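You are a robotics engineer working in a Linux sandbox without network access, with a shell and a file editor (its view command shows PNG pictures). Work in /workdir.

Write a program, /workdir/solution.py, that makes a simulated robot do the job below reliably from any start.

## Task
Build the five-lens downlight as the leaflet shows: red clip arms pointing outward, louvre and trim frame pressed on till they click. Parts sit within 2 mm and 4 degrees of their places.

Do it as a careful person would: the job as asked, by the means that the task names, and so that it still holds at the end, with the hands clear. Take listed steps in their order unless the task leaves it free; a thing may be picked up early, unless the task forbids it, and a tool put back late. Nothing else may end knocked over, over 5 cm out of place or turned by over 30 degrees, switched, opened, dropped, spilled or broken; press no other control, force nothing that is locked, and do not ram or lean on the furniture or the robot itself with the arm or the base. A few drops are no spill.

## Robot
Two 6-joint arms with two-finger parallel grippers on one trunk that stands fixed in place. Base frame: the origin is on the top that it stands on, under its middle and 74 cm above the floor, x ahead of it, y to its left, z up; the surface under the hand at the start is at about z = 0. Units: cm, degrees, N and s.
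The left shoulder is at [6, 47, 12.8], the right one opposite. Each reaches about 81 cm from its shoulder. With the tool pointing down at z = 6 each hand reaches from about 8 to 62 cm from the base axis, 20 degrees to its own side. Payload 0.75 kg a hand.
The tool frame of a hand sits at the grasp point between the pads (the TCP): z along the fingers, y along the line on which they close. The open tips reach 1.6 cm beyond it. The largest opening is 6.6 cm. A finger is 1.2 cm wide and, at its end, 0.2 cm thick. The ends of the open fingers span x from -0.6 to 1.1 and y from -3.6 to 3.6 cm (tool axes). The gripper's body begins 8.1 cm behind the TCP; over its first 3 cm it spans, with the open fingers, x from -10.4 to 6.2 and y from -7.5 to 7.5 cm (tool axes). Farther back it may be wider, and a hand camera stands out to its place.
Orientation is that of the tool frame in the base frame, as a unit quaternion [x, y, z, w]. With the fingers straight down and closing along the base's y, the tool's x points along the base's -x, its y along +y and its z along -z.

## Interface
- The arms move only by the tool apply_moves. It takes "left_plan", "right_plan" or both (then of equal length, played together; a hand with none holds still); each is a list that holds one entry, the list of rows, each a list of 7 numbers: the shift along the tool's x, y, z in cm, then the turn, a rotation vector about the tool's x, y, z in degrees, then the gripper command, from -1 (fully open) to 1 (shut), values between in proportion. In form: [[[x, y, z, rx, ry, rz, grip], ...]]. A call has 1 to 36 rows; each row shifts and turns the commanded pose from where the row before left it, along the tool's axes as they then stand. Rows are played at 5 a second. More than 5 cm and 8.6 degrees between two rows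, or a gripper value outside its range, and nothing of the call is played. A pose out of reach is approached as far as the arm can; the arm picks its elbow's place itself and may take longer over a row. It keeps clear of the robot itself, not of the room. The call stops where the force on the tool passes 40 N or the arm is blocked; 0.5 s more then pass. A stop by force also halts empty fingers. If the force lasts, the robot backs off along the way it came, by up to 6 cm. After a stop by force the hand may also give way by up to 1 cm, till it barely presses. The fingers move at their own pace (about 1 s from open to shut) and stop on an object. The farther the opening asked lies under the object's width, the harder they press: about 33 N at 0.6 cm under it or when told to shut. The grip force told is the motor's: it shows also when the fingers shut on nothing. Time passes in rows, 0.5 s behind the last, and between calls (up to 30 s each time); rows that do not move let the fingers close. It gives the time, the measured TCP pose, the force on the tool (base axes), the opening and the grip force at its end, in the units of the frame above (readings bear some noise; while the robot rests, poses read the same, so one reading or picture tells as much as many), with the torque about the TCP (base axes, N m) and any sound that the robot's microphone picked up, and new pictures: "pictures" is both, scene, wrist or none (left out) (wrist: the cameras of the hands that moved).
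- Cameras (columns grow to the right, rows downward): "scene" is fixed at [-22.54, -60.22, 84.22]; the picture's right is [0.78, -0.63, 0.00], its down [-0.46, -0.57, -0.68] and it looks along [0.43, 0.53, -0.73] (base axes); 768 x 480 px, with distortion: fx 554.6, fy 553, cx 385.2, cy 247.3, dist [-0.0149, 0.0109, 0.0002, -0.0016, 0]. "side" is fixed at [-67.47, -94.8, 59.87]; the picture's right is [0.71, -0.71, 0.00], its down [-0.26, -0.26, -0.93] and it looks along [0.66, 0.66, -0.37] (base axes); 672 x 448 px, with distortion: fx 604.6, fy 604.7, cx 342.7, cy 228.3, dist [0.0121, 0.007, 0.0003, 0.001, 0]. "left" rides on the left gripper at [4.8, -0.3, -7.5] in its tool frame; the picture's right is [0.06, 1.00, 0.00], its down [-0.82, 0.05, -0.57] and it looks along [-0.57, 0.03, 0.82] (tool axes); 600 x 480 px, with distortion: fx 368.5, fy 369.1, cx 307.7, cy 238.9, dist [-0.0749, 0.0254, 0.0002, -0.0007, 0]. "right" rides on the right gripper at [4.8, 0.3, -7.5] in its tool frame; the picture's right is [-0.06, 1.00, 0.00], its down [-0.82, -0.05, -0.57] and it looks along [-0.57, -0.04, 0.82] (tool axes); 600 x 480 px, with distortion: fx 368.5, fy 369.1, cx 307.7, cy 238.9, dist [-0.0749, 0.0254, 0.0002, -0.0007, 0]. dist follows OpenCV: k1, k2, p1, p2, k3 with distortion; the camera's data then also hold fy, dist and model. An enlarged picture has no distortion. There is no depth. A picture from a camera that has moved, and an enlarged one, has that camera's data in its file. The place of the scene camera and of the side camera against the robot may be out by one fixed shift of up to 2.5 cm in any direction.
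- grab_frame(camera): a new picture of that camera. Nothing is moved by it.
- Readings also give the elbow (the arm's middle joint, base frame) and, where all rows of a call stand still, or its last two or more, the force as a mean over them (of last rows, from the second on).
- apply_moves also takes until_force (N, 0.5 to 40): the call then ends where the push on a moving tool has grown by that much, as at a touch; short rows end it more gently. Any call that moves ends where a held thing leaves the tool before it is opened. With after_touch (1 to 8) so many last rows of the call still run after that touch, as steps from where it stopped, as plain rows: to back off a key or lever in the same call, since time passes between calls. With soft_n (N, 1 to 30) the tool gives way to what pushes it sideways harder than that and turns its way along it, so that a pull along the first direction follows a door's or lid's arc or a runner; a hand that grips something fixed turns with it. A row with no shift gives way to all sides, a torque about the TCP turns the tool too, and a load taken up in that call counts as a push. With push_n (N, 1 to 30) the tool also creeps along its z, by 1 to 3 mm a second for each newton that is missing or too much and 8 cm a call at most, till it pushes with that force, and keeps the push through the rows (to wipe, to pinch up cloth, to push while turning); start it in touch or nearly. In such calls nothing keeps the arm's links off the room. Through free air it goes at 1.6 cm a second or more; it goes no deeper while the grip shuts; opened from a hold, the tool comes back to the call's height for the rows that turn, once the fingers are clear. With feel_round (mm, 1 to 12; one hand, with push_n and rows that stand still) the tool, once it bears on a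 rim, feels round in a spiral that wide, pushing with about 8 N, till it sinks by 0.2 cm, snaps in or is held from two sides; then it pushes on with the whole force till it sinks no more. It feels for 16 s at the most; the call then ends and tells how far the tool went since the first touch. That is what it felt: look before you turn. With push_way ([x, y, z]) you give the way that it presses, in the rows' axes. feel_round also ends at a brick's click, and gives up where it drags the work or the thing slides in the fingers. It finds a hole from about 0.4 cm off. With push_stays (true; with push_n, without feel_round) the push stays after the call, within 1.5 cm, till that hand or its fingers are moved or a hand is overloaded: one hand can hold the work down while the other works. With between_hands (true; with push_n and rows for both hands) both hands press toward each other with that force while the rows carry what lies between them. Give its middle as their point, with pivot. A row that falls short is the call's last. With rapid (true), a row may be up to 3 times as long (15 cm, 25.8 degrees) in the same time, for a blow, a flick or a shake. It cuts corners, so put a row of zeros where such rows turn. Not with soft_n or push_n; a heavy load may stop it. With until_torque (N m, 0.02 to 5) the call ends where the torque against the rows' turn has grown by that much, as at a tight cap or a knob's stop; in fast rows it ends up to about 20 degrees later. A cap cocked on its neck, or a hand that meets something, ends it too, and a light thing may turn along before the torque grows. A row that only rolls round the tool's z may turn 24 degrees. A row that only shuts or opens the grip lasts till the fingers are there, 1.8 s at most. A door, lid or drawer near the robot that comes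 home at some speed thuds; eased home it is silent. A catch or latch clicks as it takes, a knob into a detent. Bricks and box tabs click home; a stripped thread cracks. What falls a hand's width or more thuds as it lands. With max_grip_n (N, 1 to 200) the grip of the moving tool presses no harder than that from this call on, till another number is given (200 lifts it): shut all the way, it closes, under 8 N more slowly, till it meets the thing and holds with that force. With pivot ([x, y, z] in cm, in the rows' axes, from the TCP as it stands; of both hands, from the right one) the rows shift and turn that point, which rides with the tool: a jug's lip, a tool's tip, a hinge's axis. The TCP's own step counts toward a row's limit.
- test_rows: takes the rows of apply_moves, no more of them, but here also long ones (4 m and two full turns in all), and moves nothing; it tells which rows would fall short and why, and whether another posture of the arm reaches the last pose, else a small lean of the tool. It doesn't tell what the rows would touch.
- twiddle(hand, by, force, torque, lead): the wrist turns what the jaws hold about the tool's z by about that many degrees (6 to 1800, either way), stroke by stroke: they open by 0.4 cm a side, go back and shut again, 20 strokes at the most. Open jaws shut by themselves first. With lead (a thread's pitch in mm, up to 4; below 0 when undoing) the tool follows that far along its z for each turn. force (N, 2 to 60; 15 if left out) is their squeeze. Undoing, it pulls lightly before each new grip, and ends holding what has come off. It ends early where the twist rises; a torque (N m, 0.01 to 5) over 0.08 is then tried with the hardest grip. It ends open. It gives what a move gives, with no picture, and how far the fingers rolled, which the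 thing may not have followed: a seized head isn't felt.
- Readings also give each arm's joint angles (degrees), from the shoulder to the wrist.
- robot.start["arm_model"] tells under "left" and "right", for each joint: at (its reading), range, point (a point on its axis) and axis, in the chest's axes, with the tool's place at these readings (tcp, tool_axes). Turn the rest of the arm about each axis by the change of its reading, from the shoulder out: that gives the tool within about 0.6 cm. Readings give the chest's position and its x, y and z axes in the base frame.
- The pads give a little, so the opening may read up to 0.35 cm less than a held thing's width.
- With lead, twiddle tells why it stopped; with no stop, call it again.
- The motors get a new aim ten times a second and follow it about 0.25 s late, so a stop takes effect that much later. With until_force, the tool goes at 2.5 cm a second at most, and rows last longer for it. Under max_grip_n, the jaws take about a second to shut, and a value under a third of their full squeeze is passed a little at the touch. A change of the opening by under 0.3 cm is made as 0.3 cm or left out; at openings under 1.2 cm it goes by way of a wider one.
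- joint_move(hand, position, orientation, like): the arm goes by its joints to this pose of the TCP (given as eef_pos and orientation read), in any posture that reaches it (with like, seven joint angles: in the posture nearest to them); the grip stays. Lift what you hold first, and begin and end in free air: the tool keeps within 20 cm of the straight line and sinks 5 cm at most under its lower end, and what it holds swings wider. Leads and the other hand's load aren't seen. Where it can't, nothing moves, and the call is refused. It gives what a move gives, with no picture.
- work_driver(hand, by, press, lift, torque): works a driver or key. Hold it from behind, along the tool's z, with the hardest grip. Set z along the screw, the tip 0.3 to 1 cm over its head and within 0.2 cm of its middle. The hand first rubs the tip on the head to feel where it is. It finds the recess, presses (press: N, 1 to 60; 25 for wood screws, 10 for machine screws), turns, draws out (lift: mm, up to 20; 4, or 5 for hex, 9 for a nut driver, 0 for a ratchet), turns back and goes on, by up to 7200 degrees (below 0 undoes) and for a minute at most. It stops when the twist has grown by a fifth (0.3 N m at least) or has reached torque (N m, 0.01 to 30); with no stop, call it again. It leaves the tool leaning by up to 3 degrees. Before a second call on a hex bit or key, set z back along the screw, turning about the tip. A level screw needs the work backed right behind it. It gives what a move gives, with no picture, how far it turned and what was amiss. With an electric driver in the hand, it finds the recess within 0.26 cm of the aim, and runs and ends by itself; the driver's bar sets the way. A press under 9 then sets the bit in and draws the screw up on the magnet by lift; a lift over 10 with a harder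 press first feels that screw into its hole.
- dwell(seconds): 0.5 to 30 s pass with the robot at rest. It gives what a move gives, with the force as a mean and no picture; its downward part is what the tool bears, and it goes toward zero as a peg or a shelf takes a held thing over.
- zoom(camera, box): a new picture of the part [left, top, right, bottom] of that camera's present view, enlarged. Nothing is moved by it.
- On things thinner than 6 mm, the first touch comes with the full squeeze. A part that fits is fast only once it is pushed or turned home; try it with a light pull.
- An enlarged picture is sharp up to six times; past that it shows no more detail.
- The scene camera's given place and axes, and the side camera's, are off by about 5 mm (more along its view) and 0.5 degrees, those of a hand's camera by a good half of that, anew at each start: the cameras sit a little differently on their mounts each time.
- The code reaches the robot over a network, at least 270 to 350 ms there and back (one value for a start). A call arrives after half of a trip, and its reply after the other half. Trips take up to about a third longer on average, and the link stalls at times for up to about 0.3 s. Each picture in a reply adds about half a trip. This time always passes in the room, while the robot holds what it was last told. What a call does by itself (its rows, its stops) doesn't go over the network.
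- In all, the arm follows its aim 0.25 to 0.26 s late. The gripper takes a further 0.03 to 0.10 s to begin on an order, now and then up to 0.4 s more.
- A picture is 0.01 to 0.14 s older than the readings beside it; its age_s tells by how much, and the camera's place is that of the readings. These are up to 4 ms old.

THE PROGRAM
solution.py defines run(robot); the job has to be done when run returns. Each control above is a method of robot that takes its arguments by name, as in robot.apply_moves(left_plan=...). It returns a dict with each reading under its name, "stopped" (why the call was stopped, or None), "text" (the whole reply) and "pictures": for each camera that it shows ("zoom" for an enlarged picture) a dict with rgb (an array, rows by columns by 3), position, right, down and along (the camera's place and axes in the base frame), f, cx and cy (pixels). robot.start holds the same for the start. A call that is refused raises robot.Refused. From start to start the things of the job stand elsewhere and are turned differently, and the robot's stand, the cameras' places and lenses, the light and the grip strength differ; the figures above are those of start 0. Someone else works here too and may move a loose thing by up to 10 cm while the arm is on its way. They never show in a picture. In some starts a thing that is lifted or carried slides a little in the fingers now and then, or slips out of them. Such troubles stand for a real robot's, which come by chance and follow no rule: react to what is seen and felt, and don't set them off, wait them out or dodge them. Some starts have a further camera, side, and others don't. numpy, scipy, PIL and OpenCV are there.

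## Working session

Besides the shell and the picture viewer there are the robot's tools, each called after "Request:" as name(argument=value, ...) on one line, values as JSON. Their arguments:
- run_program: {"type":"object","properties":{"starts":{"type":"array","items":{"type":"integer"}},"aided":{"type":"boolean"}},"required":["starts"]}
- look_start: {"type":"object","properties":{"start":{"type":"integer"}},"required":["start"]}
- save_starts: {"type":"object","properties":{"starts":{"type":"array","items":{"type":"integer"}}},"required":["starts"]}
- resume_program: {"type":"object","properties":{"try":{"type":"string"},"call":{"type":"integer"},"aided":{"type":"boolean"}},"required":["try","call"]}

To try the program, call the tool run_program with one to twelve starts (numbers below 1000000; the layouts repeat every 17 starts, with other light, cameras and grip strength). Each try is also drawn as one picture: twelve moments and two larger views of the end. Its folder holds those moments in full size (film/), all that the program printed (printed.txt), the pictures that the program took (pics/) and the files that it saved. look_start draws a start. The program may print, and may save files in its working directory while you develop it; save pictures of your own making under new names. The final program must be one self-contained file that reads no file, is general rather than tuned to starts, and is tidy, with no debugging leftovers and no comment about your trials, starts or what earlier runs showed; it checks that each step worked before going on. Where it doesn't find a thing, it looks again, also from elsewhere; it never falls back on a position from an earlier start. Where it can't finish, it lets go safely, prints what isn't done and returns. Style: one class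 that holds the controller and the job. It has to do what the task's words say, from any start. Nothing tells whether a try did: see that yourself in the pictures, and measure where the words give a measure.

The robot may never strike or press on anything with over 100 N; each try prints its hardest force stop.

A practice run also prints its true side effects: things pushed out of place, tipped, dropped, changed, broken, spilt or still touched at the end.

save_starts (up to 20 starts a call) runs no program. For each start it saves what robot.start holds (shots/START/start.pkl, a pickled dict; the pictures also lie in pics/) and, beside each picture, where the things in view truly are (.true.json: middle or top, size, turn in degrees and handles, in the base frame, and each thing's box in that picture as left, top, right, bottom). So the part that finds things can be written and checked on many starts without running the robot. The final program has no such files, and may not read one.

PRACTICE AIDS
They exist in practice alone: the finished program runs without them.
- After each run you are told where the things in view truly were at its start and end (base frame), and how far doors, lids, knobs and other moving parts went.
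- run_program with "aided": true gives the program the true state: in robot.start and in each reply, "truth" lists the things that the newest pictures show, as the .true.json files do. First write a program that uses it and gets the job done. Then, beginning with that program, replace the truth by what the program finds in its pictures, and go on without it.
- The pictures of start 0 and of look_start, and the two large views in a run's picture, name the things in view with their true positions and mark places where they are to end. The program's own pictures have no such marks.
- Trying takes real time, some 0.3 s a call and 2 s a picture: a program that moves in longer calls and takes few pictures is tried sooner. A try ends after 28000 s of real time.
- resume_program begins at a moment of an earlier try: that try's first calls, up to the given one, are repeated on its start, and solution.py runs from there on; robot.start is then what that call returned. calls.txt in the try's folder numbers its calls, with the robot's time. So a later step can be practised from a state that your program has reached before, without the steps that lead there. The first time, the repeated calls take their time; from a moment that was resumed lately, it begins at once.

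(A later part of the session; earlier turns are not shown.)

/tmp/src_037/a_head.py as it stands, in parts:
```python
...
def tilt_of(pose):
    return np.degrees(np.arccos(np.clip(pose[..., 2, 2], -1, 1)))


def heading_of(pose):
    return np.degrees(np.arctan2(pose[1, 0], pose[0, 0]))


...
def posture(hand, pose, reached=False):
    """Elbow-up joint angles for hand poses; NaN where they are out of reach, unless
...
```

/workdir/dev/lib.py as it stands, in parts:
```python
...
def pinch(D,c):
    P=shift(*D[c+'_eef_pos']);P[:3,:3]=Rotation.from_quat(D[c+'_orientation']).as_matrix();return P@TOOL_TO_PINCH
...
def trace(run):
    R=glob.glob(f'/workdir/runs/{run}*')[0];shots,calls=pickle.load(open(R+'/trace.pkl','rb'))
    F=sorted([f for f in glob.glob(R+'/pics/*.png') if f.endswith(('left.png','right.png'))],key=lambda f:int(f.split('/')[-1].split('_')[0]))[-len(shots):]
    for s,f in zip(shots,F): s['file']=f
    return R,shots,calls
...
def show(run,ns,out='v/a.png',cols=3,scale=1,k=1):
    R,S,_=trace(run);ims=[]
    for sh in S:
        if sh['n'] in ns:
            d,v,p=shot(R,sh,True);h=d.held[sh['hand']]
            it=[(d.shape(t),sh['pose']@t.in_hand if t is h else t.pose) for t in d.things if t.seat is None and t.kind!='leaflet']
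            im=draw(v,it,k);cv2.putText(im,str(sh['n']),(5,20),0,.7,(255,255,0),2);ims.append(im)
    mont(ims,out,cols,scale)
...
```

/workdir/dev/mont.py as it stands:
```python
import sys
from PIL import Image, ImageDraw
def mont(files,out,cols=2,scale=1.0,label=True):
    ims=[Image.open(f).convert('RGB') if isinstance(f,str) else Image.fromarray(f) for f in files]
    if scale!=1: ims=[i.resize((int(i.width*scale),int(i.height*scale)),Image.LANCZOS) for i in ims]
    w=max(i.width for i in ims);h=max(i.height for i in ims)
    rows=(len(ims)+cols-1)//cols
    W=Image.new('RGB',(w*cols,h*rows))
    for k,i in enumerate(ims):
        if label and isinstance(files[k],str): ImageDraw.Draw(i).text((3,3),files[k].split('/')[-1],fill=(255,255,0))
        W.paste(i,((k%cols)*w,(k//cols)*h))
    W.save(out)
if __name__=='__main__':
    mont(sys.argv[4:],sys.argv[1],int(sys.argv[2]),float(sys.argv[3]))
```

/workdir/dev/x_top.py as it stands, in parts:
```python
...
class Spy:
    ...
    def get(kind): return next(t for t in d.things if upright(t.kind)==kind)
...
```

Request:
run_program(starts=[82,83,84,85,86,88,89,90,91,92,93,94], aided=true)

```text
start 82: the program ran to its end; ended at 1960 s after 966 calls; force stops 0; side effects: none; picture: runs/037_start82/film.png
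truly, at the start (base frame, cm): narrow downlight body middle [26.3, -30.2, 1.4], turned 77.0 degrees; wide led board middle [27.2, 22.1, 1.7], turned -91.0 degrees; lens carrier middle [2.0, -16.0, 0.7], turned 18.0 degrees; cone lens middle [43.4, 27.2, 0.8], turned -162.0 degrees; cone lens middle [40.0, 38.5, 0.8], turned -162.0 degrees; cone lens middle [8.4, 18.5, 0.8], turned -161.0 degrees; cone lens middle [18.4, 33.9, 0.9], turned -63.0 degrees; cone lens middle [24.8, 3.9, 0.8], turned 73.0 degrees; spring clip middle [31.0, 5.6, 0.3], turned -8.0 degrees; spring clip middle [3.1, 17.3, 0.3], turned -83.0 degrees; glare louvre middle [21.8, -13.6, 1.3], turned -28.0 degrees; trim frame middle [35.7, -30.0, 0.6], turned -96.0 degrees; leaflet middle [55.3, 0.9, 13.3], turned -88.0 degrees; kitting board middle [27.2, 22.1, 1.0], turned -91.0 degrees
truly, at the end (base frame, cm): narrow downlight body middle [28.2, -3.9, 1.4], turned -13.0 degrees; wide led board middle [28.1, -3.9, 2.0], turned 167.0 degrees; lens carrier middle [28.2, -3.9, 2.7], turned 167.0 degrees; cone lens middle [22.9, -2.7, 3.1], turned -145.0 degrees; cone lens middle [25.6, -3.3, 3.1], turned -22.0 degrees; cone lens middle [30.8, -4.5, 3.1], turned -3.0 degrees; cone lens middle [28.2, -3.9, 3.1], turned -111.0 degrees; cone lens middle [33.5, -5.2, 3.1], turned 105.0 degrees; spring clip middle [37.4, -6.1, 2.0], turned -13.0 degrees; spring clip middle [19.0, -1.7, 2.0], turned 167.0 degrees; glare louvre middle [28.2, -3.9, 4.1], turned -13.0 degrees; trim frame middle [28.2, -3.9, 5.1], turned 167.0 degrees; kitting board middle [27.2, 22.1, 1.0], turned -91.0 degrees
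Setback: the carrier is not where it was.
Setback: the lens is not where it was.
Setback: the lens is not where it was.
Setback: the lens is not where it was.
Setback: the lens is not where it was.
The downlight is built.

start 83: the program ran to its end; ended at 1518 s after 824 calls; force stops 0; side effects: none; picture: runs/037_start83/film.png
truly, at the start (base frame, cm): narrow downlight body middle [25.0, -3.9, 1.4], turned 156.0 degrees; wide led board middle [26.5, 24.2, 1.7], turned -90.0 degrees; lens carrier middle [9.9, -24.2, 0.7], turned 12.0 degrees; cone lens middle [47.5, 21.0, 0.8], turned -167.0 degrees; cone lens middle [10.3, 19.7, 0.8], turned 42.0 degrees; cone lens middle [24.1, 7.7, 0.8], turned 159.0 degrees; cone lens middle [39.8, 31.9, 0.8], turned -169.0 degrees; cone lens middle [39.1, -5.3, 0.8], turned -90.0 degrees; spring clip middle [14.6, 11.5, 0.3], turned -117.0 degrees; spring clip middle [8.1, 24.6, 0.3], turned 176.0 degrees; glare louvre middle [7.9, -15.2, 1.3], turned 171.0 degrees; trim frame middle [31.4, -23.1, 0.6], turned 117.0 degrees; leaflet middle [54.5, -5.1, 13.3], turned -85.0 degrees; kitting board middle [26.5, 24.2, 1.0], turned -90.0 degrees
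truly, at the end (base frame, cm): narrow downlight body middle [24.9, -4.1, 1.4], turned 155.0 degrees; wide led board middle [24.9, -4.1, 2.0], turned 156.0 degrees; lens carrier middle [24.9, -4.2, 2.7], turned 155.0 degrees; cone lens middle [20.0, -1.9, 3.1], turned 92.0 degrees; cone lens middle [29.8, -6.4, 3.1], turned 176.0 degrees; cone lens middle [27.4, -5.3, 3.1], turned 110.0 degrees; cone lens middle [24.9, -4.2, 3.1], turned 60.0 degrees; cone lens middle [22.5, -3.0, 3.1], turned 23.0 degrees; spring clip middle [33.5, -8.1, 2.0], turned -25.0 degrees; spring clip middle [16.3, -0.2, 2.0], turned 155.0 degrees; glare louvre middle [24.9, -4.1, 4.1], turned 155.0 degrees; trim frame middle [24.9, -4.1, 5.1], turned 155.0 degrees; kitting board middle [26.5, 24.2, 1.0], turned -90.0 degrees; leaflet middle [52.9, -9.6, 13.3], turned -79.0 degrees
Setback: the lens did not go in.
Setback: the lens did not go in.
Setback: the arm fell short.
Setback: the louvre is not where it was.
Setback: the trim did not go in.
The downlight is built.

start 84: the program ran to its end; ended at 1812 s after 891 calls; force stops 0; side effects: none; picture: runs/037_start84/film.png
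truly, at the start (base frame, cm): narrow downlight body middle [21.8, -4.6, 1.4], turned -82.0 degrees; wide led board middle [21.8, 23.1, 1.7], turned -86.0 degrees; lens carrier middle [9.7, -15.9, 0.7], turned 173.0 degrees; cone lens middle [31.3, 3.1, 0.8], turned -138.0 degrees; cone lens middle [28.2, -1.8, 0.8], turned 23.0 degrees; cone lens middle [32.9, 42.5, 0.8], turned -63.0 degrees; cone lens middle [14.2, 12.6, 1.4], turned -126.0 degrees; cone lens middle [48.1, 26.3, 0.8], turned -166.0 degrees; spring clip middle [13.6, -2.1, 0.3], turned -40.0 degrees; spring clip middle [24.0, 40.7, 0.3], turned 69.0 degrees; glare louvre middle [37.2, -36.7, 1.3], turned 96.0 degrees; trim frame middle [35.3, -13.5, 0.6], turned 105.0 degrees; leaflet middle [55.6, -2.1, 13.3], turned -89.0 degrees; kitting board middle [21.8, 23.1, 1.0], turned -86.0 degrees
truly, at the end (base frame, cm): narrow downlight body middle [24.6, -3.2, 1.4], turned 93.0 degrees; wide led board middle [24.6, -3.2, 2.0], turned -87.0 degrees; lens carrier middle [24.6, -3.3, 2.7], turned 93.0 degrees; cone lens middle [24.9, -8.6, 3.1], turned 12.0 degrees; cone lens middle [24.4, -0.6, 3.1], turned -99.0 degrees; cone lens middle [24.3, 2.2, 3.1], turned 81.0 degrees; cone lens middle [24.7, -5.9, 3.1], turned -42.0 degrees; cone lens middle [24.6, -3.2, 3.1], turned 103.0 degrees; spring clip middle [25.1, -12.7, 2.0], turned -87.0 degrees; spring clip middle [24.1, 6.2, 2.0], turned 93.0 degrees; glare louvre middle [24.6, -3.2, 4.1], turned 94.0 degrees; trim frame middle [24.6, -3.2, 5.1], turned -86.0 degrees; kitting board middle [21.8, 23.1, 1.0], turned -86.0 degrees
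Setback: the lens is not where it was.
Setback: the lens is not where it was.
Setback: the lens is not where it was.
Setback: the lens is not where it was.
Setback: the lens is not where it was.
Setback: the clip did not go in.
The downlight is built.

start 85: the program ran to its end; ended at 625 s after 300 calls; force stops 1, the hardest at 46 N; side effects: none; picture: runs/037_start85/film.png
truly, at the start (base frame, cm): narrow downlight body middle [19.3, -1.9, 1.4], turned -176.0 degrees; wide led board middle [21.5, 24.2, 1.7], turned -90.0 degrees; lens carrier middle [-2.5, -23.9, 0.7], turned 152.0 degrees; cone lens middle [33.3, 24.7, 0.8], turned -153.0 degrees; cone lens middle [7.9, 21.8, 0.8], turned -21.0 degrees; cone lens middle [14.9, 16.2, 1.4], turned 179.0 degrees; cone lens middle [9.2, 16.6, 0.8], turned -97.0 degrees; cone lens middle [35.4, -5.0, 0.8], turned -3.0 degrees; spring clip middle [31.1, 44.5, 0.3], turned 49.0 degrees; spring clip middle [30.6, 14.2, 1.1], turned 173.0 degrees; glare louvre middle [9.2, -9.7, 1.3], turned -2.0 degrees; trim frame middle [25.9, -16.0, 0.6], turned -78.0 degrees; leaflet middle [51.2, -1.3, 13.3], turned -92.0 degrees; kitting board middle [21.5, 24.2, 1.0], turned -90.0 degrees
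truly, at the end (base frame, cm): narrow downlight body middle [28.2, 2.5, 1.4], turned 32.0 degrees; wide led board middle [28.2, 2.5, 2.0], turned 32.0 degrees; lens carrier middle [-2.5, -23.9, 0.7], turned 152.0 degrees; cone lens middle [33.3, 24.7, 0.8], turned -153.0 degrees; cone lens middle [7.9, 21.8, 0.8], turned -21.0 degrees; cone lens middle [14.9, 16.2, 1.4], turned 179.0 degrees; cone lens middle [9.2, 16.6, 0.8], turned -97.0 degrees; cone lens middle [35.4, -5.0, 0.8], turned -3.0 degrees; spring clip middle [31.1, 44.5, 0.3], turned 49.0 degrees; spring clip middle [30.6, 14.2, 1.1], turned 173.0 degrees; glare louvre middle [9.2, -9.7, 1.3], turned -2.0 degrees; trim frame middle [25.9, -16.0, 0.6], turned -78.0 degrees; kitting board middle [21.5, 24.2, 1.0], turned -90.0 degrees
Setback: the arm was stopped.
Setback: the arm was stopped.
Setback: the arm was stopped.
Setback: the arm was stopped.
Setback: the arm was stopped.
Setback: the arm was stopped.
Setback: the arm was stopped.
Not done: carrier, lens, lens, lens, lens, lens, clip, clip, louvre, trim

start 86: the program ran to its end; ended at 1623 s after 843 calls; force stops 0; side effects: none; picture: runs/037_start86/film.png
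truly, at the start (base frame, cm): narrow downlight body middle [38.1, -5.3, 1.4], turned 128.0 degrees; wide led board middle [32.4, 21.2, 1.7], turned -88.0 degrees; lens carrier middle [18.8, -1.6, 0.7], turned -71.0 degrees; cone lens middle [21.3, 19.3, 0.8], turned -7.0 degrees; cone lens middle [27.2, 38.5, 0.8], turned -123.0 degrees; cone lens middle [45.6, 34.4, 0.8], turned 12.0 degrees; cone lens middle [24.8, 25.8, 1.4], turned -139.0 degrees; cone lens middle [28.2, 0.1, 0.8], turned 175.0 degrees; spring clip middle [16.8, 19.9, 0.3], turned 99.0 degrees; spring clip middle [41.8, 12.8, 1.1], turned -175.0 degrees; glare louvre middle [34.1, -24.4, 1.3], turned 179.0 degrees; trim frame middle [35.0, -43.1, 0.6], turned 70.0 degrees; kitting board middle [32.4, 21.2, 1.0], turned -88.0 degrees; leaflet middle [60.5, -5.2, 13.3], turned -90.0 degrees
truly, at the end (base frame, cm): narrow downlight body middle [35.5, -2.5, 1.4], turned -78.0 degrees; wide led board middle [35.6, -2.5, 2.0], turned 102.0 degrees; lens carrier middle [35.5, -2.5, 2.7], turned -78.0 degrees; cone lens middle [35.5, -2.5, 3.1], turned -103.0 degrees; cone lens middle [34.9, 0.1, 3.1], turned -110.0 degrees; cone lens middle [34.4, 2.7, 3.1], turned -38.0 degrees; cone lens middle [36.1, -5.1, 3.1], turned 62.0 degrees; cone lens middle [36.6, -7.8, 3.1], turned -143.0 degrees; spring clip middle [37.4, -11.8, 2.0], turned -78.0 degrees; spring clip middle [33.6, 6.7, 2.0], turned 102.0 degrees; glare louvre middle [35.5, -2.5, 4.1], turned 102.0 degrees; trim frame middle [35.5, -2.5, 5.1], turned 102.0 degrees; kitting board middle [32.4, 21.2, 1.0], turned -88.0 degrees
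Setback: the clip did not go in.
The downlight is built.

start 88: the program ran to its end; ended at 1548 s after 790 calls; force stops 0; side effects: none; picture: runs/037_start88/film.png
truly, at the start (base frame, cm): narrow downlight body middle [18.1, 2.6, 1.4], turned -91.0 degrees; wide led board middle [32.0, 25.4, 1.7], turned -88.0 degrees; lens carrier middle [33.8, -6.6, 0.7], turned -38.0 degrees; cone lens middle [23.7, 33.4, 1.4], turned -40.0 degrees; cone lens middle [41.7, 15.3, 1.0], turned -11.0 degrees; cone lens middle [16.8, 25.8, 0.8], turned 16.0 degrees; cone lens middle [23.2, 0.7, 0.8], turned -36.0 degrees; cone lens middle [44.2, 4.0, 0.8], turned -170.0 degrees; spring clip middle [7.9, 12.0, 0.3], turned 7.0 degrees; spring clip middle [46.1, 14.1, 0.3], turned 140.0 degrees; glare louvre middle [24.0, -31.5, 1.3], turned -88.0 degrees; trim frame middle [40.7, -27.4, 0.6], turned 93.0 degrees; kitting board middle [32.0, 25.4, 1.0], turned -88.0 degrees; leaflet middle [61.0, -1.3, 13.3], turned -88.0 degrees
truly, at the end (base frame, cm): narrow downlight body middle [29.6, 8.6, 1.4], turned -177.0 degrees; wide led board middle [29.5, 8.7, 2.0], turned 4.0 degrees; lens carrier middle [29.6, 8.6, 2.7], turned -176.0 degrees; cone lens middle [26.9, 8.4, 3.1], turned 12.0 degrees; cone lens middle [24.2, 8.2, 3.1], turned 176.0 degrees; cone lens middle [29.6, 8.6, 3.1], turned 85.0 degrees; cone lens middle [35.0, 8.9, 3.1], turned 49.0 degrees; cone lens middle [32.3, 8.8, 3.1], turned 49.0 degrees; spring clip middle [39.0, 9.2, 2.0], turned 3.0 degrees; spring clip middle [20.1, 8.1, 2.0], turned -177.0 degrees; glare louvre middle [29.6, 8.6, 4.1], turned 4.0 degrees; trim frame middle [29.6, 8.6, 5.1], turned -177.0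 degrees; kitting board middle [32.0, 25.4, 1.0], turned -88.0 degrees
Setback: the clip did not go in.
Setback: the louvre is out of reach.
The downlight is built.

start 89: the program ran to its end; ended at 1489 s after 797 calls; force stops 0; side effects: none; picture: runs/037_start89/film.png
truly, at the start (base frame, cm): narrow downlight body middle [17.0, -4.3, 1.4], turned -173.0 degrees; wide led board middle [26.5, 24.2, 1.7], turned -90.0 degrees; lens carrier middle [35.9, -5.8, 0.7], turned 176.0 degrees; cone lens middle [20.7, 40.4, 0.8], turned 122.0 degrees; cone lens middle [41.4, 17.1, 0.8], turned 102.0 degrees; cone lens middle [31.3, 3.7, 0.8], turned -165.0 degrees; cone lens middle [45.2, 33.5, 0.8], turned 57.0 degrees; cone lens middle [10.4, 31.8, 0.8], turned -32.0 degrees; spring clip middle [41.2, 27.9, 0.3], turned -135.0 degrees; spring clip middle [22.2, 10.7, 0.3], turned 29.0 degrees; glare louvre middle [3.1, -22.8, 1.3], turned 103.0 degrees; trim frame middle [34.2, -31.7, 0.6], turned -23.0 degrees; kitting board middle [26.5, 24.2, 1.0], turned -90.0 degrees
truly, at the end (base frame, cm): narrow downlight body middle [27.9, 3.3, 1.4], turned 30.0 degrees; wide led board middle [27.8, 3.4, 2.0], turned 30.0 degrees; lens carrier middle [27.9, 3.3, 2.7], turned 30.0 degrees; cone lens middle [30.2, 4.6, 3.1], turned -51.0 degrees; cone lens middle [23.2, 0.6, 3.1], turned 164.0 degrees; cone lens middle [27.8, 3.3, 3.1], turned 166.0 degrees; cone lens middle [32.6, 6.0, 3.1], turned 4.0 degrees; cone lens middle [25.5, 1.9, 3.1], turned 58.0 degrees; spring clip middle [36.0, 8.1, 2.0], turned 30.0 degrees; spring clip middle [19.7, -1.5, 2.0], turned -150.0 degrees; glare louvre middle [27.9, 3.3, 4.1], turned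 -150.0 degrees; trim frame middle [27.9, 3.3, 5.1], turned -150.0 degrees; kitting board middle [26.5, 24.2, 1.0], turned -90.0 degrees
Setback: the lens is not where it was.
The downlight is built.

start 90: the program ran to its end; ended at 1707 s after 884 calls; force stops 0; side effects: none; picture: runs/037_start90/film.png
truly, at the start (base frame, cm): narrow downlight body middle [36.3, 4.6, 1.4], turned 92.0 degrees; wide led board middle [26.5, 29.2, 1.7], turned -90.0 degrees; lens carrier middle [20.8, 6.6, 0.7], turned -39.0 degrees; cone lens middle [17.3, 38.6, 0.9], turned -76.0 degrees; cone lens middle [39.3, 40.7, 0.8], turned -8.0 degrees; cone lens middle [19.8, 44.6, 0.8], turned 114.0 degrees; cone lens middle [1.7, 17.4, 0.8], turned -9.0 degrees; cone lens middle [8.1, 10.8, 0.8], turned 147.0 degrees; spring clip middle [42.3, 30.0, 0.3], turned 99.0 degrees; spring clip middle [9.6, 18.1, 0.3], turned -49.0 degrees; glare louvre middle [15.5, -21.0, 1.3], turned -23.0 degrees; trim frame middle [36.7, -31.6, 0.6], turned -75.0 degrees; kitting board middle [26.5, 29.2, 1.0], turned -90.0 degrees; boxed downlight middle [30.5, -85.4, 2.1], turned -87.0 degrees
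truly, at the end (base frame, cm): narrow downlight body middle [30.4, 0.2, 1.4], turned -120.0 degrees; wide led board middle [30.4, 0.2, 2.0], turned -120.0 degrees; lens carrier middle [30.4, 0.2, 2.7], turned -119.0 degrees; cone lens middle [30.4, 0.2, 3.1], turned 53.0 degrees; cone lens middle [31.8, 2.6, 3.1], turned -131.0 degrees; cone lens middle [27.8, -4.5, 3.1], turned -178.0 degrees; cone lens middle [33.1, 4.9, 3.1], turned 105.0 degrees; cone lens middle [29.1, -2.2, 3.1], turned -164.0 degrees; spring clip middle [35.0, 8.4, 2.0], turned 60.0 degrees; spring clip middle [25.7, -8.0, 2.0], turned -120.0 degrees; glare louvre middle [30.4, 0.2, 4.1], turned -119.0 degrees; trim frame middle [30.4, 0.2, 5.1], turned -119.0 degrees; kitting board middle [26.5, 29.2, 1.0], turned -90.0 degrees; boxed downlight middle [30.5, -85.4, 2.1], turned -87.0 degrees
Setback: the carrier did not go in.
Setback: the lens is not where it was.
Setback: the lens is not where it was.
Setback: there is no way to the lens.
Setback: the clip cannot be gripped as planned.
The downlight is built.

start 91: the program ran to its end; ended at 1598 s after 835 calls; force stops 0; side effects: none; picture: runs/037_start91/film.png
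truly, at the start (base frame, cm): narrow downlight body middle [34.6, -6.4, 1.4], turned 89.0 degrees; wide led board middle [30.6, 25.5, 1.7], turned -94.0 degrees; lens carrier middle [13.9, -18.5, 0.7], turned 85.0 degrees; cone lens middle [44.8, 28.4, 0.8], turned 53.0 degrees; cone lens middle [47.7, 8.6, 0.8], turned -32.0 degrees; cone lens middle [25.4, 36.4, 1.4], turned 156.0 degrees; cone lens middle [24.7, 3.2, 0.8], turned 34.0 degrees; cone lens middle [14.7, -1.6, 0.8], turned 9.0 degrees; spring clip middle [2.7, 12.5, 0.3], turned 163.0 degrees; spring clip middle [44.3, 21.1, 0.3], turned 83.0 degrees; glare louvre middle [40.8, -12.1, 1.3], turned 95.0 degrees; trim frame middle [38.5, -29.9, 0.6], turned 13.0 degrees; kitting board middle [30.6, 25.5, 1.0], turned -94.0 degrees; leaflet middle [61.3, -0.9, 13.3], turned -91.0 degrees
truly, at the end (base frame, cm): narrow downlight body middle [32.2, -1.2, 1.4], turned -118.0 degrees; wide led board middle [32.2, -1.2, 2.0], turned 62.0 degrees; lens carrier middle [32.2, -1.2, 2.7], turned 62.0 degrees; cone lens middle [34.7, 3.6, 3.1], turned -36.0 degrees; cone lens middle [33.4, 1.2, 3.1], turned -91.0 degrees; cone lens middle [31.0, -3.6, 3.1], turned -109.0 degrees; cone lens middle [32.2, -1.2, 3.1], turned -127.0 degrees; cone lens middle [29.7, -6.0, 3.1], turned 91.0 degrees; spring clip middle [27.8, -9.6, 2.0], turned -118.0 degrees; spring clip middle [36.6, 7.2, 2.0], turned 62.0 degrees; glare louvre middle [32.2, -1.2, 4.1], turned 62.0 degrees; trim frame middle [32.2, -1.2, 5.1], turned -118.0 degrees; kitting board middle [30.6, 25.5, 1.0], turned -94.0 degrees
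Setback: the lens is not where it was.
Setback: the trim is not where it was.
The downlight is built.

start 92: the program ran to its end; ended at 1402 s after 737 calls; force stops 0; side effects: none; picture: runs/037_start92/film.png
truly, at the start (base frame, cm): narrow downlight body middle [30.4, 0.9, 1.4], turned -119.0 degrees; wide led board middle [31.3, 21.9, 1.7], turned -91.0 degrees; lens carrier middle [10.2, -7.4, 0.7], turned 69.0 degrees; cone lens middle [45.0, 22.9, 0.8], turned 170.0 degrees; cone lens middle [25.9, 28.8, 1.4], turned 90.0 degrees; cone lens middle [16.1, 24.6, 0.8], turned 43.0 degrees; cone lens middle [50.7, 27.6, 0.8], turned 101.0 degrees; cone lens middle [29.2, 12.1, 1.4], turned 0.0 degrees; spring clip middle [16.7, 7.6, 0.3], turned 161.0 degrees; spring clip middle [14.8, 29.0, 0.3], turned -9.0 degrees; glare louvre middle [34.1, -29.3, 1.3], turned 70.0 degrees; trim frame middle [42.5, -9.9, 0.6], turned 72.0 degrees; kitting board middle [31.3, 21.9, 1.0], turned -91.0 degrees; leaflet middle [59.9, 0.5, 13.3], turned -91.0 degrees
truly, at the end (base frame, cm): narrow downlight body middle [28.3, 0.2, 1.4], turned 45.0 degrees; wide led board middle [28.4, 0.2, 2.0], turned -135.0 degrees; lens carrier middle [28.4, 0.2, 2.7], turned -135.0 degrees; cone lens middle [30.3, 2.0, 3.1], turned -24.0 degrees; cone lens middle [26.4, -1.7, 3.1], turned -37.0 degrees; cone lens middle [24.5, -3.6, 3.1], turned 107.0 degrees; cone lens middle [28.3, 0.1, 3.1], turned -53.0 degrees; cone lens middle [32.1, 3.9, 3.1], turned 162.0 degrees; spring clip middle [21.6, -6.5, 2.0], turned -135.0 degrees; spring clip middle [35.0, 6.9, 2.0], turned 45.0 degrees; glare louvre middle [28.3, 0.2, 4.1], turned 45.0 degrees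; trim frame middle [28.3, 0.2, 5.1], turned -135.0 degrees; kitting board middle [31.3, 21.9, 1.0], turned -91.0 degrees
Setback: the lens is not where it was.
Setback: the clip did not go in.
The downlight is built.

start 93: the program ran to its end; ended at 2046 s after 1060 calls; force stops 0; side effects: none; picture: runs/037_start93/film.png
truly, at the start (base frame, cm): narrow downlight body middle [22.7, 7.8, 1.4], turned -170.0 degrees; wide led board middle [31.5, 24.2, 1.7], turned -90.0 degrees; lens carrier middle [30.4, -15.5, 0.7], turned 175.0 degrees; cone lens middle [19.0, 14.0, 0.8], turned -5.0 degrees; cone lens middle [16.4, 29.6, 0.8], turned -156.0 degrees; cone lens middle [25.4, 36.0, 0.9], turned 75.0 degrees; cone lens middle [27.1, 30.1, 1.4], turned -52.0 degrees; cone lens middle [24.5, 14.4, 1.4], turned -92.0 degrees; spring clip middle [49.0, 36.6, 0.3], turned 153.0 degrees; spring clip middle [45.2, 13.2, 0.3], turned -70.0 degrees; glare louvre middle [19.7, -5.6, 1.3], turned 153.0 degrees; trim frame middle [41.2, -31.1, 0.6], turned -82.0 degrees; kitting board middle [31.5, 24.2, 1.0], turned -90.0 degrees
truly, at the end (base frame, cm): narrow downlight body middle [29.7, 6.6, 1.4], turned -179.0 degrees; wide led board middle [29.6, 6.7, 2.0], turned 1.0 degrees; lens carrier middle [29.6, 6.6, 2.7], turned -179.0 degrees; cone lens middle [29.6, 6.7, 3.1], turned 137.0 degrees; cone lens middle [26.9, 6.6, 3.1], turned 88.0 degrees; cone lens middle [24.2, 6.5, 3.1], turned 122.0 degrees; cone lens middle [32.4, 6.7, 3.1], turned 122.0 degrees; cone lens middle [35.0, 6.7, 3.1], turned -26.0 degrees; spring clip middle [39.1, 6.9, 2.0], turned 1.0 degrees; spring clip middle [20.2, 6.5, 2.0], turned -179.0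 degrees; glare louvre middle [29.7, 6.6, 4.1], turned -179.0 degrees; trim frame middle [29.7, 6.6, 5.1], turned 1.0 degrees; kitting board middle [31.5, 24.2, 1.0], turned -90.0 degrees
Setback: the lens is not where it was.
Setback: the lens is not where it was.
Setback: the lens is not where it was.
Setback: the lens is not where it was.
Setback: not everything sits right after fitting the trim.
The downlight is built.

start 94: the program ran to its end; ended at 1528 s after 794 calls; force stops 0; side effects: none; picture: runs/037_start94/film.png
truly, at the start (base frame, cm): narrow downlight body middle [12.5, -20.2, 1.4], turned 30.0 degrees; wide led board middle [26.5, 24.2, 1.7], turned -90.0 degrees; lens carrier middle [22.2, -34.9, 0.7], turned -169.0 degrees; cone lens middle [23.0, 39.0, 0.8], turned -12.0 degrees; cone lens middle [29.6, -3.0, 0.8], turned -169.0 degrees; cone lens middle [30.2, 4.1, 0.8], turned -143.0 degrees; cone lens middle [13.5, 2.2, 0.8], turned 41.0 degrees; cone lens middle [19.8, -0.7, 0.8], turned -142.0 degrees; spring clip middle [43.5, 37.1, 0.3], turned 128.0 degrees; spring clip middle [39.7, 19.4, 0.3], turned -5.0 degrees; glare louvre middle [35.7, -9.8, 1.3], turned 161.0 degrees; trim frame middle [35.2, -23.3, 0.6], turned -6.0 degrees; kitting board middle [26.5, 24.2, 1.0], turned -90.0 degrees; leaflet middle [56.4, 1.6, 13.3], turned -88.0 degrees
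truly, at the end (base frame, cm): narrow downlight body middle [27.3, -3.0, 1.4], turned -88.0 degrees; wide led board middle [27.3, -2.9, 2.0], turned -89.0 degrees; lens carrier middle [27.3, -3.0, 2.7], turned 92.0 degrees; cone lens middle [27.4, -5.7, 3.1], turned 46.0 degrees; cone lens middle [27.5, -8.4, 3.1], turned 29.0 degrees; cone lens middle [27.2, -0.3, 3.1], turned -80.0 degrees; cone lens middle [27.3, -3.0, 3.1], turned 118.0 degrees; cone lens middle [27.1, 2.4, 3.1], turned 153.0 degrees; spring clip middle [27.0, 6.4, 2.0], turned 92.0 degrees; spring clip middle [27.5, -12.4, 2.0], turned -88.0 degrees; glare louvre middle [27.3, -3.0, 4.1], turned 92.0 degrees; trim frame middle [27.3, -3.0, 5.1], turned -88.0 degrees; kitting board middle [26.5, 24.2, 1.0], turned -90.0 degrees
Setback: the lens is not where it was.
Setback: the lens is not where it was.
Setback: the board did not go in.
The downlight is built.
```

```bash
cd /workdir; tail -62 runs/037_start85/log.txt | cut -c1-330
```

```text
105 265s two sides [ 0.09 -0.04  0.02 -0.15  0.25 -0.15]
110 272s   hold 0.8 0.8 [-0.  0. -0. -0. -0. -0.]
110 272s entry [-0.03  0.01 -1.51 -0.02 -0.16 -0.13]
117 281s     refit 0.71 [ 0.03  0.    0.04  0.04 -0.13 -0.  ]
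117 281s   hold 0.71 0.71 [-0.  0. -0. -0. -0. -0.]
117 281s lowered [-0.04  0.03  0.61 -0.4   0.08 -0.1 ]
123 293s inspect 0.77
123 293s judge board 0.89 1.0 [-0.04  0.    0.06  0.45  0.67 -0.04]
123 293s == add carrier
123 293s fetch carrier right 50.2 [ -3.08 -23.25  -0.44]
128 303s   track carrier 0.94 [-0.54 -0.43  0.57  1.11  0.39 -0.35]
133 313s grasp [ 5.55  0.    0.35  0.   30.    0.  ]
137 321s   track carrier 0.89 [-0.09  0.06 -0.01 -0.08  0.13 -0.01]
138 321s REPLY None ["right hand out of reach, approached as far as the arm can: row 2 (row 2: the arm would meet the robot's body; short by 1.1 cm and 0.0 degrees)"]
138 323s SETBACK the arm was stopped
139 326s == add carrier
145 339s inspect 0.78
145 339s judge carrier 0.24 1.0 [-0.11 -0.05 -0.06  3.29 -2.95  0.46]
145 339s    stray 0.29 [ 0.74 -0.15 -0.17  6.19 -0.73  0.34]
148 344s inspect 0.77
148 344s judge carrier 0.26 1.0 [-0.1  -0.09 -0.12  2.83 -2.61  0.1 ]
148 344s    stray 0.34 [ 0.27 -0.01  0.22  3.61  2.   -0.98]
148 344s fetch carrier right 52.5 [ -2.45 -23.42   0.  ]
158 364s grasp [ 5.55  0.    0.35  0.   30.    0.  ]
168 380s   track carrier 0.89 [-0.05  0.08 -0.04  0.15  0.06 -0.12]
169 380s REPLY None ["right hand out of reach, approached as far as the arm can: row 2 (row 2: the arm would meet the robot's body; short by 1.1 cm and 1.0 degrees)"]
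169 382s SETBACK the arm was stopped
170 384s == add carrier
170 384s fetch carrier right 62.5 [ -2.5  -23.53   0.  ]
175 389s grasp [ 5.55  0.    0.35  0.   30.    0.  ]
183 402s   track carrier 0.9 [ 0.01  0.09 -0.02 -0.32  0.02 -0.19]
184 402s REPLY None ["right hand out of reach, approached as far as the arm can: row 2 (row 2: the arm would meet the robot's body; short by 1.1 cm and 0.0 degrees)"]
184 404s SETBACK the arm was stopped
185 407s == add carrier
185 407s fetch carrier right 62.8 [ -2.5  -23.55   0.  ]
194 422s grasp [ 5.55  0.    0.35  0.   30.    0.  ]
200 432s   track carrier 0.89 [-0.03  0.17 -0.02 -0.05  0.11 -0.22]
209 444s   track carrier 0.89 [-0.04  0.02 -0.04  0.05 -0.04  0.06]
214 450s REPLY None ["right hand out of reach, approached as far as the arm can: row 1 (row 1: the arm would meet the robot's body; short by 0.4 cm and 1.0 degrees)"]
214 451s SETBACK the arm was stopped
242 523s == add carrier
242 523s fetch carrier right 49.6 [ -3.18 -23.91  -0.26]
252 546s grasp [ 5.55  0.    0.35  0.   30.    0.  ]
260 559s   track carrier 0.89 [-0.12 -0.   -0.02  0.04  0.2  -0.07]
265 566s   track carrier 0.89 [-0.04  0.03 -0.06 -0.03 -0.03 -0.08]
266 566s REPLY None ["right hand out of reach, approached as far as the arm can: row 1 (row 1: the arm would meet the robot's body; short by 0.3 cm and 1.0 degrees)"]
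267 567s REPLY None ["right hand out of reach, approached as far as the arm can: row 1 (row 1: the arm would meet the robot's body; short by 0.8 cm and 1.0 degrees)"]
267 568s SETBACK the arm was stopped
268 571s == add carrier
268 571s fetch carrier right 52.3 [ -2.43 -23.42  -0.15]
273 576s grasp [-0.38  0.    0.46  0.   50.    0.  ]
277 586s   track carrier 0.88 [-0.11  0.02 -0.01 -0.07  0.07 -0.05]
279 588s   track carrier 0.81 [ 0.    0.04 -0.02 -0.03 -0.06  0.1 ]
285 595s REPLY stopped in row 2 (right hand): the force on the tool passed its limit at 46 N (the readings are from after the stop); the commanded pose is now the measured one ['stops so far: 1, the hardest at 46 N', 'stopped in row 2 (right hand): the force on the tool passed its limit at 46 N (the readings are from after the s
285 596s SETBACK the arm was stopped
286 600s == add carrier
286 600s fetch carrier right 55.3 [ -2.41 -23.42  -0.1 ]
291 604s grasp [ 5.55  0.    0.35  0.   30.    0.  ]
295 612s   track carrier 0.89 [-0.04  0.09 -0.04 -0.13  0.03 -0.09]
296 612s REPLY None ["right hand out of reach, approached as far as the arm can: row 2 (row 2: the arm would meet the robot's body; short by 1.0 cm and 0.0 degrees)", 'stops so far: 1, the hardest at 46 N']
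296 614s SETBACK the arm was stopped
300 625s cpu 159
```

```bash
cd /workdir && cat > /tmp/w7.py <<'E'
exec(open('/workdir/dev/lib.py').read())
R,S,C=trace('037_start83')
last=None
for n,k,o,a in C:
    t=[(t['centre'],t['yaw']) for t in o.get('truth') or [] if t['name']=='leaflet']
    if t and t!=last: print(n,o.get('time_s'),t);last=t
E
python3 /tmp/w7.py; for s in 82 84 93 94 90; do echo == $s; grep -B3 "lens is not where" runs/037_start$s/log.txt | cut -c1-130; done
```

```text
1 3.5 [([54.5, -5.1, 13.3], -85.0)]
304 566.6 [([54.6, -5.0, 13.3], -85.0)]
326 603.0 [([52.9, -9.6, 13.3], -79.0)]
== 82
505 981s   track lens 0.46 [-0.89  0.89 -1.09 -0.01 -0.02 -2.  ]
506 981s grasp [  0.09   0.     0.8    0.   -10.     0.  ]
510 1006s   track lens 0.35 [-0.18  0.   -0.73 -0.   -0.   -2.01]
510 1006s SETBACK the lens is not where it was
--
520 1027s   track lens 0.46 [-0.11  0.18 -1.62 -0.    0.01 -2.01]
521 1027s grasp [  0.18   0.     0.82   0.   -20.     0.  ]
531 1058s   track lens 0.36 [-0.13 -0.01 -0.97  0.   -0.    0.  ]
531 1058s SETBACK the lens is not where it was
--
538 1070s    stray 0.51 [  0.03  -0.86   0.74 -30.92  30.61  86.21]
538 1070s fetch lens left 7.8 [20.69  3.32  0.11]
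541 1078s   track lens 0.41 [-0.47  0.24 -1.01 -0.   -0.02  2.  ]
541 1078s SETBACK the lens is not where it was
--
548 1110s fetch lens right 32.8 [29.31 -2.09  2.78]
553 1124s   track body 0.72 [ 1.33  0.35  0.24 -1.39 -0.22 -1.49]
556 1131s   track lens 0.0 [ 1.36  1.39 -0.61 -0.    0.   -2.  ]
556 1131s SETBACK the lens is not where it was
== 84
328 636s   track body 0.78 [ 0.25 -0.6  -0.11 -1.48 -2.47  2.25]
332 643s grasp [0.   0.   0.79 0.   0.   0.  ]
335 654s   track lens 0.01 [-0.16  0.14 -0.34 -0.   -0.    2.  ]
335 654s SETBACK the lens is not where it was
--
388 750s == add lens
388 750s fetch lens left -0.7 [33.66 21.17  0.18]
391 759s   track lens 0.02 [ 0.01 -0.33  0.1   0.    0.   -2.  ]
391 759s SETBACK the lens is not where it was
--
397 782s fetch lens right 36.7 [26.31 -6.08  3.13]
402 796s   track body 0.79 [ 0.11  0.64 -0.07 -0.56 -0.73 -3.61]
405 801s   track lens 0.37 [ 0.83  0.58 -0.44 -0.01  0.    2.01]
405 801s SETBACK the lens is not where it was
405 801s == add lens
405 801s fetch lens right 11.6 [26.16 -3.4   3.15]
408 810s   track lens 0.0 [ 0.83  0.1  -0.06 -0.    0.    2.  ]
408 810s SETBACK the lens is not where it was
--
414 831s    stray 0.57 [ -0.09  -0.84   0.65 -30.05  30.04  86.36]
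414 831s fetch lens right 18.8 [25.25 -0.85  3.08]
417 838s   track lens 0.0 [-0.38 -0.51 -0.36 -0.    0.    0.  ]
417 838s SETBACK the lens is not where it was
== 93
270 516s fetch lens left -1.0 [19.88 14.14  0.01]
274 522s grasp [0.   0.   0.79 0.   0.   0.  ]
279 531s   track lens 0.0 [ 0.13 -0.13 -0.55  0.    0.    2.  ]
279 531s SETBACK the lens is not where it was
280 534s == add lens
280 534s fetch lens left -1.0 [19.84 13.99 -0.  ]
283 540s   track lens 0.0 [ 0.46  0.17  0.38 -0.    0.    2.  ]
283 540s SETBACK the lens is not where it was
--
289 557s    stray 0.32 [ -0.01  -0.92   0.55 -29.4   29.81  86.34]
289 557s fetch lens left 33.4 [30.78  7.11  2.94]
292 568s   track lens 0.0 [-0.37 -0.14 -0.41 -0.    0.    0.  ]
292 568s SETBACK the lens is not where it was
292 568s == add lens
292 568s fetch lens left 20.6 [33.48  7.15  2.92]
295 579s   track lens 0.0 [-0.32  0.26 -0.52 -0.    0.   -2.  ]
295 579s SETBACK the lens is not where it was
== 94
34 112s site (array([31.,  6.]), np.float64(0.0)) ['lens']
38 130s grasp [0.   0.   0.79 0.   0.   0.  ]
43 139s   track lens 0.01 [ 0.2  -0.01  0.41  0.    0.    2.  ]
43 139s SETBACK the lens is not where it was
44 142s site (array([31.,  6.]), np.float64(0.0)) ['lens']
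47 156s   track lens 0.02 [ 0.43 -0.77 -0.91 -0.    0.    2.  ]
47 156s SETBACK the lens is not where it was
== 90
207 385s fetch lens left -0.9 [39.12 40.88  0.13]
211 393s grasp [0.   0.   0.79 0.   0.   0.  ]
214 401s   track lens 0.0 [ 0.18 -0.29 -0.61  0.   -0.    2.  ]
214 401s SETBACK the lens is not where it was
215 404s == add lens
215 404s fetch lens left -0.9 [39.3  40.81  0.06]
218 410s   track lens 0.01 [-0.15 -0.14 -0.54 -0.   -0.    2.  ]
218 410s SETBACK the lens is not where it was
```

```bash
cd /workdir && awk '$1>=296 && $1<=335' runs/037_start83/log.txt | cut -c1-160; cat > /tmp/w8.py <<'E'
exec(open('/workdir/dev/lib.py').read())
R,S,C=trace('037_start83')
for n,k,o,a in C:
    if 300<n<330 and 'left_eef_pos' in o: print(n,k,o['time_s'],pinch(o,'left')[:3,3],round(tilt_of(pinch(o,'left'))),round(heading_of(pinch(o,'left'))),o['left_wrist_force'],pinch(o,'right')[:3,3],o['right_wrist_force'],[(t['centre'],t['yaw']) for t in o.get('truth') or [] if t['name']=='leaflet'])
for sh in S:
    if sh['n']<330: print(sh['n'],[(t['pose'][:2,3],round(heading_of(t['pose']),1)) for t in sh['things'] if t['kind']=='leaflet'],end=' ') if sh['n']<60 or sh['n']>280 else 0
print()
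R,S,C=trace('037_start85')
for n,k,o,a in C:
    if n in(133,137,138,169,184,213,214,266,284,285) : print(n,pinch(o,'right')[:3,3],round(tilt_of(pinch(o,'right'))),round(heading_of(pinch(o,'right'))),o['right_joint angles'],posture('right',pinch(o,'right')),a['right'],o['right_wrist_force'])
show('037_start85',[128,137,277,279],cols=2,scale=.8)
E
python3 /tmp/w8.py
```

```text
296 550s     refit 0.47 [-0.   -0.    0.    0.01 -0.01 -0.  ]
296 550s   hold 0.45 0.45 [-0. -0. -0.  0. -0. -0.]
296 550s lowered [ 0.01 -0.06  0.63 -0.1  -0.6   0.18]
302 562s inspect 0.74
302 562s judge lens 0.74 1.0 [-0.   -0.02 -0.07  0.17  0.05  0.  ]
302 562s    wedged 0.39
302 562s == add lens
302 562s fetch lens left 1.7 [48.44 22.19 -0.  ]
306 568s grasp [-0.09  0.    0.8   0.   10.    0.  ]
308 576s   track lens 0.79 [ 0.01 -0.08  0.08 -0.02  0.06 -2.  ]
316 586s   track lens 0.74 [-0.08 -0.01 -0.06 -0.01  0.08 -1.99]
324 598s     refit 0.45 [-0.02 -0.    0.01 -0.01 -0.    0.  ]
324 598s   hold 0.39 0.45 [-0.02 -0.    0.01 -0.01 -0.    0.  ]
324 598s in hand [-0.15  0.    0.64  0.01  9.93 -0.  ] 2.21
327 604s     refit 0.63 [ 0.   -0.01 -0.   -0.    0.01  0.  ]
327 604s   hold 0.62 0.62 [ 0. -0. -0.  0.  0.  0.]
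327 604s   track body 0.79 [ 0.33  0.26 -0.21  1.12 -0.11 -0.33]
329 607s     refit 0.61 [ 0.   -0.01 -0.   -0.01  0.01  0.  ]
329 607s   hold 0.59 0.59 [-0. -0.  0.  0.  0.  0.]
329 607s   track body 0.73 [ 0.01  0.01 -0.04  0.29  0.08  0.04]
331 612s     refit 0.64 [ 0.   -0.   -0.   -0.01  0.01  0.  ]
331 612s   hold 0.65 0.65 [ 0.  0. -0. -0.  0.  0.]
331 612s   track body 0.75 [ 0.18  0.02 -0.    0.3   0.07 -0.31]
331 612s two sides [ 0.18  0.02 -0.    0.3   0.07 -0.31]
301 apply_moves 560.9 [27.97  2.16 10.5 ] 40 65 [4.1, -5.4, -2.5] [ 31.9  -46.28  21.54] [0.0, -0.4, 0.3] [([54.5, -5.1, 13.3], -85.0)]
302 apply_moves 561.9 [28.    2.18 10.51] 40 65 [3.8, -6.0, -3.4] [ 31.9  -46.28  21.54] [0.2, -0.2, -0.5] [([54.5, -5.1, 13.3], -85.0)]
304 apply_moves 566.6 [48.02 22.02  9.04] 14 57 [-9.9, 3.8, -1.1] [ 31.9  -46.28  21.54] [-0.4, -0.3, 0.2] [([54.6, -5.0, 13.3], -85.0)]
305 apply_moves 567.6 [48.03 22.02  9.04] 14 57 [-8.9, 4.4, -0.9] [ 31.9  -46.28  21.54] [0.7, -0.3, -0.7] [([54.6, -5.0, 13.3], -85.0)]
307 apply_moves 574.8 [47.6  21.35  3.82] 14 58 [1.2, -0.1, 2.9] [ 31.9  -46.28  21.54] [-0.2, 0.0, -0.2] [([54.6, -5.0, 13.3], -85.0)]
308 apply_moves 575.9 [47.59 21.35  3.79] 14 58 [0.4, 0.7, 2.7] [ 31.9  -46.28  21.54] [0.4, -0.4, -0.1] [([54.6, -5.0, 13.3], -85.0)]
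309 apply_moves 577.6 [47.32 20.94  1.72] 15 56 [1.2, 0.5, 3.3] [ 31.9  -46.28  21.54] [0.2, 0.2, 0.4] [([54.6, -5.0, 13.3], -85.0)]
310 apply_moves 578.8 [47.36 20.86  1.67] 15 56 [-8.8, 3.8, -0.3] [ 31.9  -46.28  21.54] [-0.2, 0.1, 0.3] [([54.6, -5.0, 13.3], -85.0)]
311 apply_moves 580.0 [47.56 20.88  1.69] 15 56 [-4.6, 2.9, -1.8] [ 31.9  -46.28  21.54] [-0.8, -0.1, -0.7] [([54.6, -5.0, 13.3], -85.0)]
312 apply_moves 581.3 [47.71 20.98  1.77] 15 56 [3.5, -2.2, -1.7] [ 31.9  -46.28  21.54] [0.5, -0.2, 0.0] [([54.6, -5.0, 13.3], -85.0)]
313 apply_moves 582.5 [47.44 21.14  1.63] 15 56 [8.5, -4.1, -1.8] [ 31.9  -46.28  21.54] [0.1, 0.2, 0.4] [([54.6, -5.0, 13.3], -85.0)]
314 apply_moves 583.8 [47.46 21.09  1.7 ] 15 56 [0.0, 0.4, -2.5] [ 31.9  -46.28  21.54] [0.2, 0.0, 0.5] [([54.6, -5.0, 13.3], -85.0)]
315 apply_moves 585.0 [47.63 20.92  1.9 ] 15 56 [-0.8, 1.4, -3.3] [ 31.9  -46.28  21.54] [-1.4, 0.3, -0.1] [([54.6, -5.0, 13.3], -85.0)]
316 apply_moves 586.2 [47.64 20.89  1.93] 15 56 [-1.4, 0.9, -3.2] [ 31.9  -46.28  21.54] [-0.7, 0.0, 0.5] [([54.6, -5.0, 13.3], -85.0)]
317 apply_moves 587.6 [47.41 20.79  1.34] 15 54 [0.4, 0.2, 2.5] [ 31.9  -46.28  21.54] [-0.2, 0.2, 0.9] [([54.6, -5.0, 13.3], -85.0)]
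318 apply_moves 588.9 [47.39 20.97  1.21] 15 54 [-1.3, 0.3, 1.8] [ 31.9  -46.28  21.54] [-0.2, 1.0, 0.3] [([54.6, -5.0, 13.3], -85.0)]
319 apply_moves 590.1 [47.72 20.78  1.56] 15 54 [-3.7, 2.5, -2.4] [ 31.9  -46.28  21.54] [-0.6, -1.3, 0.6] [([54.6, -5.0, 13.3], -85.0)]
320 apply_moves 591.5 [47.44 20.87  1.42] 15 54 [1.2, 0.5, -1.0] [ 31.9  -46.28  21.54] [0.2, 0.9, -0.8] [([54.6, -5.0, 13.3], -85.0)]
321 apply_moves 592.7 [47.44 20.76  0.94] 15 54 [0.8, -0.8, 2.3] [ 31.9  -46.28  21.54] [-0.4, -0.6, -0.5] [([54.6, -5.0, 13.3], -85.0)]
322 apply_moves 594.3 [47.42 20.75  0.9 ] 15 54 [0.9, -0.2, 2.7] [ 31.9  -46.28  21.54] [0.5, 1.8, 0.9] [([54.6, -5.0, 13.3], -85.0)]
323 apply_moves 596.5 [47.32 20.69  5.73] 15 54 [1.5, -0.7, -4.1] [ 31.9  -46.28  21.54] [0.6, 0.2, 0.3] [([54.6, -5.0, 13.3], -85.0)]
324 apply_moves 597.6 [47.35 20.73  6.  ] 15 54 [-1.1, 0.8, -3.4] [ 31.9  -46.28  21.54] [0.1, -0.6, -0.2] [([54.6, -5.0, 13.3], -85.0)]
326 apply_moves 603.0 [20.97  2.42  9.36] 14 -27 [1.7, -1.3, 2.8] [ 31.9  -46.28  21.54] [-0.5, -0.7, -0.3] [([52.9, -9.6, 13.3], -79.0)]
327 apply_moves 604.0 [20.96  2.43  9.34] 14 -27 [0.5, -0.2, 1.9] [ 31.9  -46.28  21.54] [-0.7, -0.6, 0.3] [([52.9, -9.6, 13.3], -79.0)]
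328 apply_moves 606.3 [21.16  2.27  6.44] 13 -27 [0.8, -0.3, 2.8] [ 31.9  -46.28  21.54] [0.2, 0.1, -0.1] [([52.9, -9.6, 13.3], -79.0)]
329 apply_moves 607.3 [21.15  2.28  6.41] 13 -27 [1.1, 0.0, 3.3] [ 31.9  -46.28  21.54] [0.4, 0.5, 0.0] [([52.9, -9.6, 13.3], -79.0)]
4 [(array([46.52, -4.36]), np.float64(5.1))] 8 [(array([46.52, -4.36]), np.float64(5.1))] 11 [(array([46.52, -4.36]), np.float64(5.1))] 14 [(array([44.31, -6.15]), np.float64(5.7))] 17 [(array([44.31, -6.15]), np.float64(5.7))] 20 [(array([44.31, -6.15]), np.float64(5.7))] 25 [(array([45.56, -6.65]), np.float64(5.6))] 28 [(array([45.56, -6.65]), np.float64(5.6))] 31 [(array([45.56, -6.65]), np.float64(5.6))] 34 [(array([46.07, -5.22]), np.float64(4.9))] 37 [(array([45.88, -4.02]), np.float64(5.7))] 40 [(array([45.88, -4.02]), np.float64(5.7))] 46 [(array([45.88, -4.02]), np.float64(5.7))] 50 [(array([45.88, -4.02]), np.float64(5.7))] 58 [(array([45.88, -4.02]), np.float64(5.7))] 290 [(array([45.47, -5.88]), np.float64(2.3))] 296 [(array([45.47, -5.88]), np.float64(2.3))] 302 [(array([45.47, -5.88]), np.float64(2.3))] 305 [(array([45.47, -5.88]), np.float64(2.3))] 308 [(array([45.47, -5.88]), np.float64(2.3))] 316 [(array([45.47, -5.88]), np.float64(2.3))] 324 [(array([45.47, -5.88]), np.float64(2.3))] 327 [(array([45.47, -5.88]), np.float64(2.3))] 329 [(array([45.47, -5.88]), np.float64(2.3))] Traceback (most recent call last):
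  File "/tmp/w8.py", line 10, in <module>
    if n in(133,137,138,169,184,213,214,266,284,285) : print(n,pinch(o,'right')[:3,3],round(tilt_of(pinch(o,'right'))),round(heading_of(pinch(o,'right'))),o['right_joint angles'],posture('right',pinch(o,'right')),a['right'],o['right_wrist_force'])
                                                               ~~~~~^^^^^^^^^^^
  File "<string>", line 28, in pinch
KeyError: 'right_eef_pos'
```

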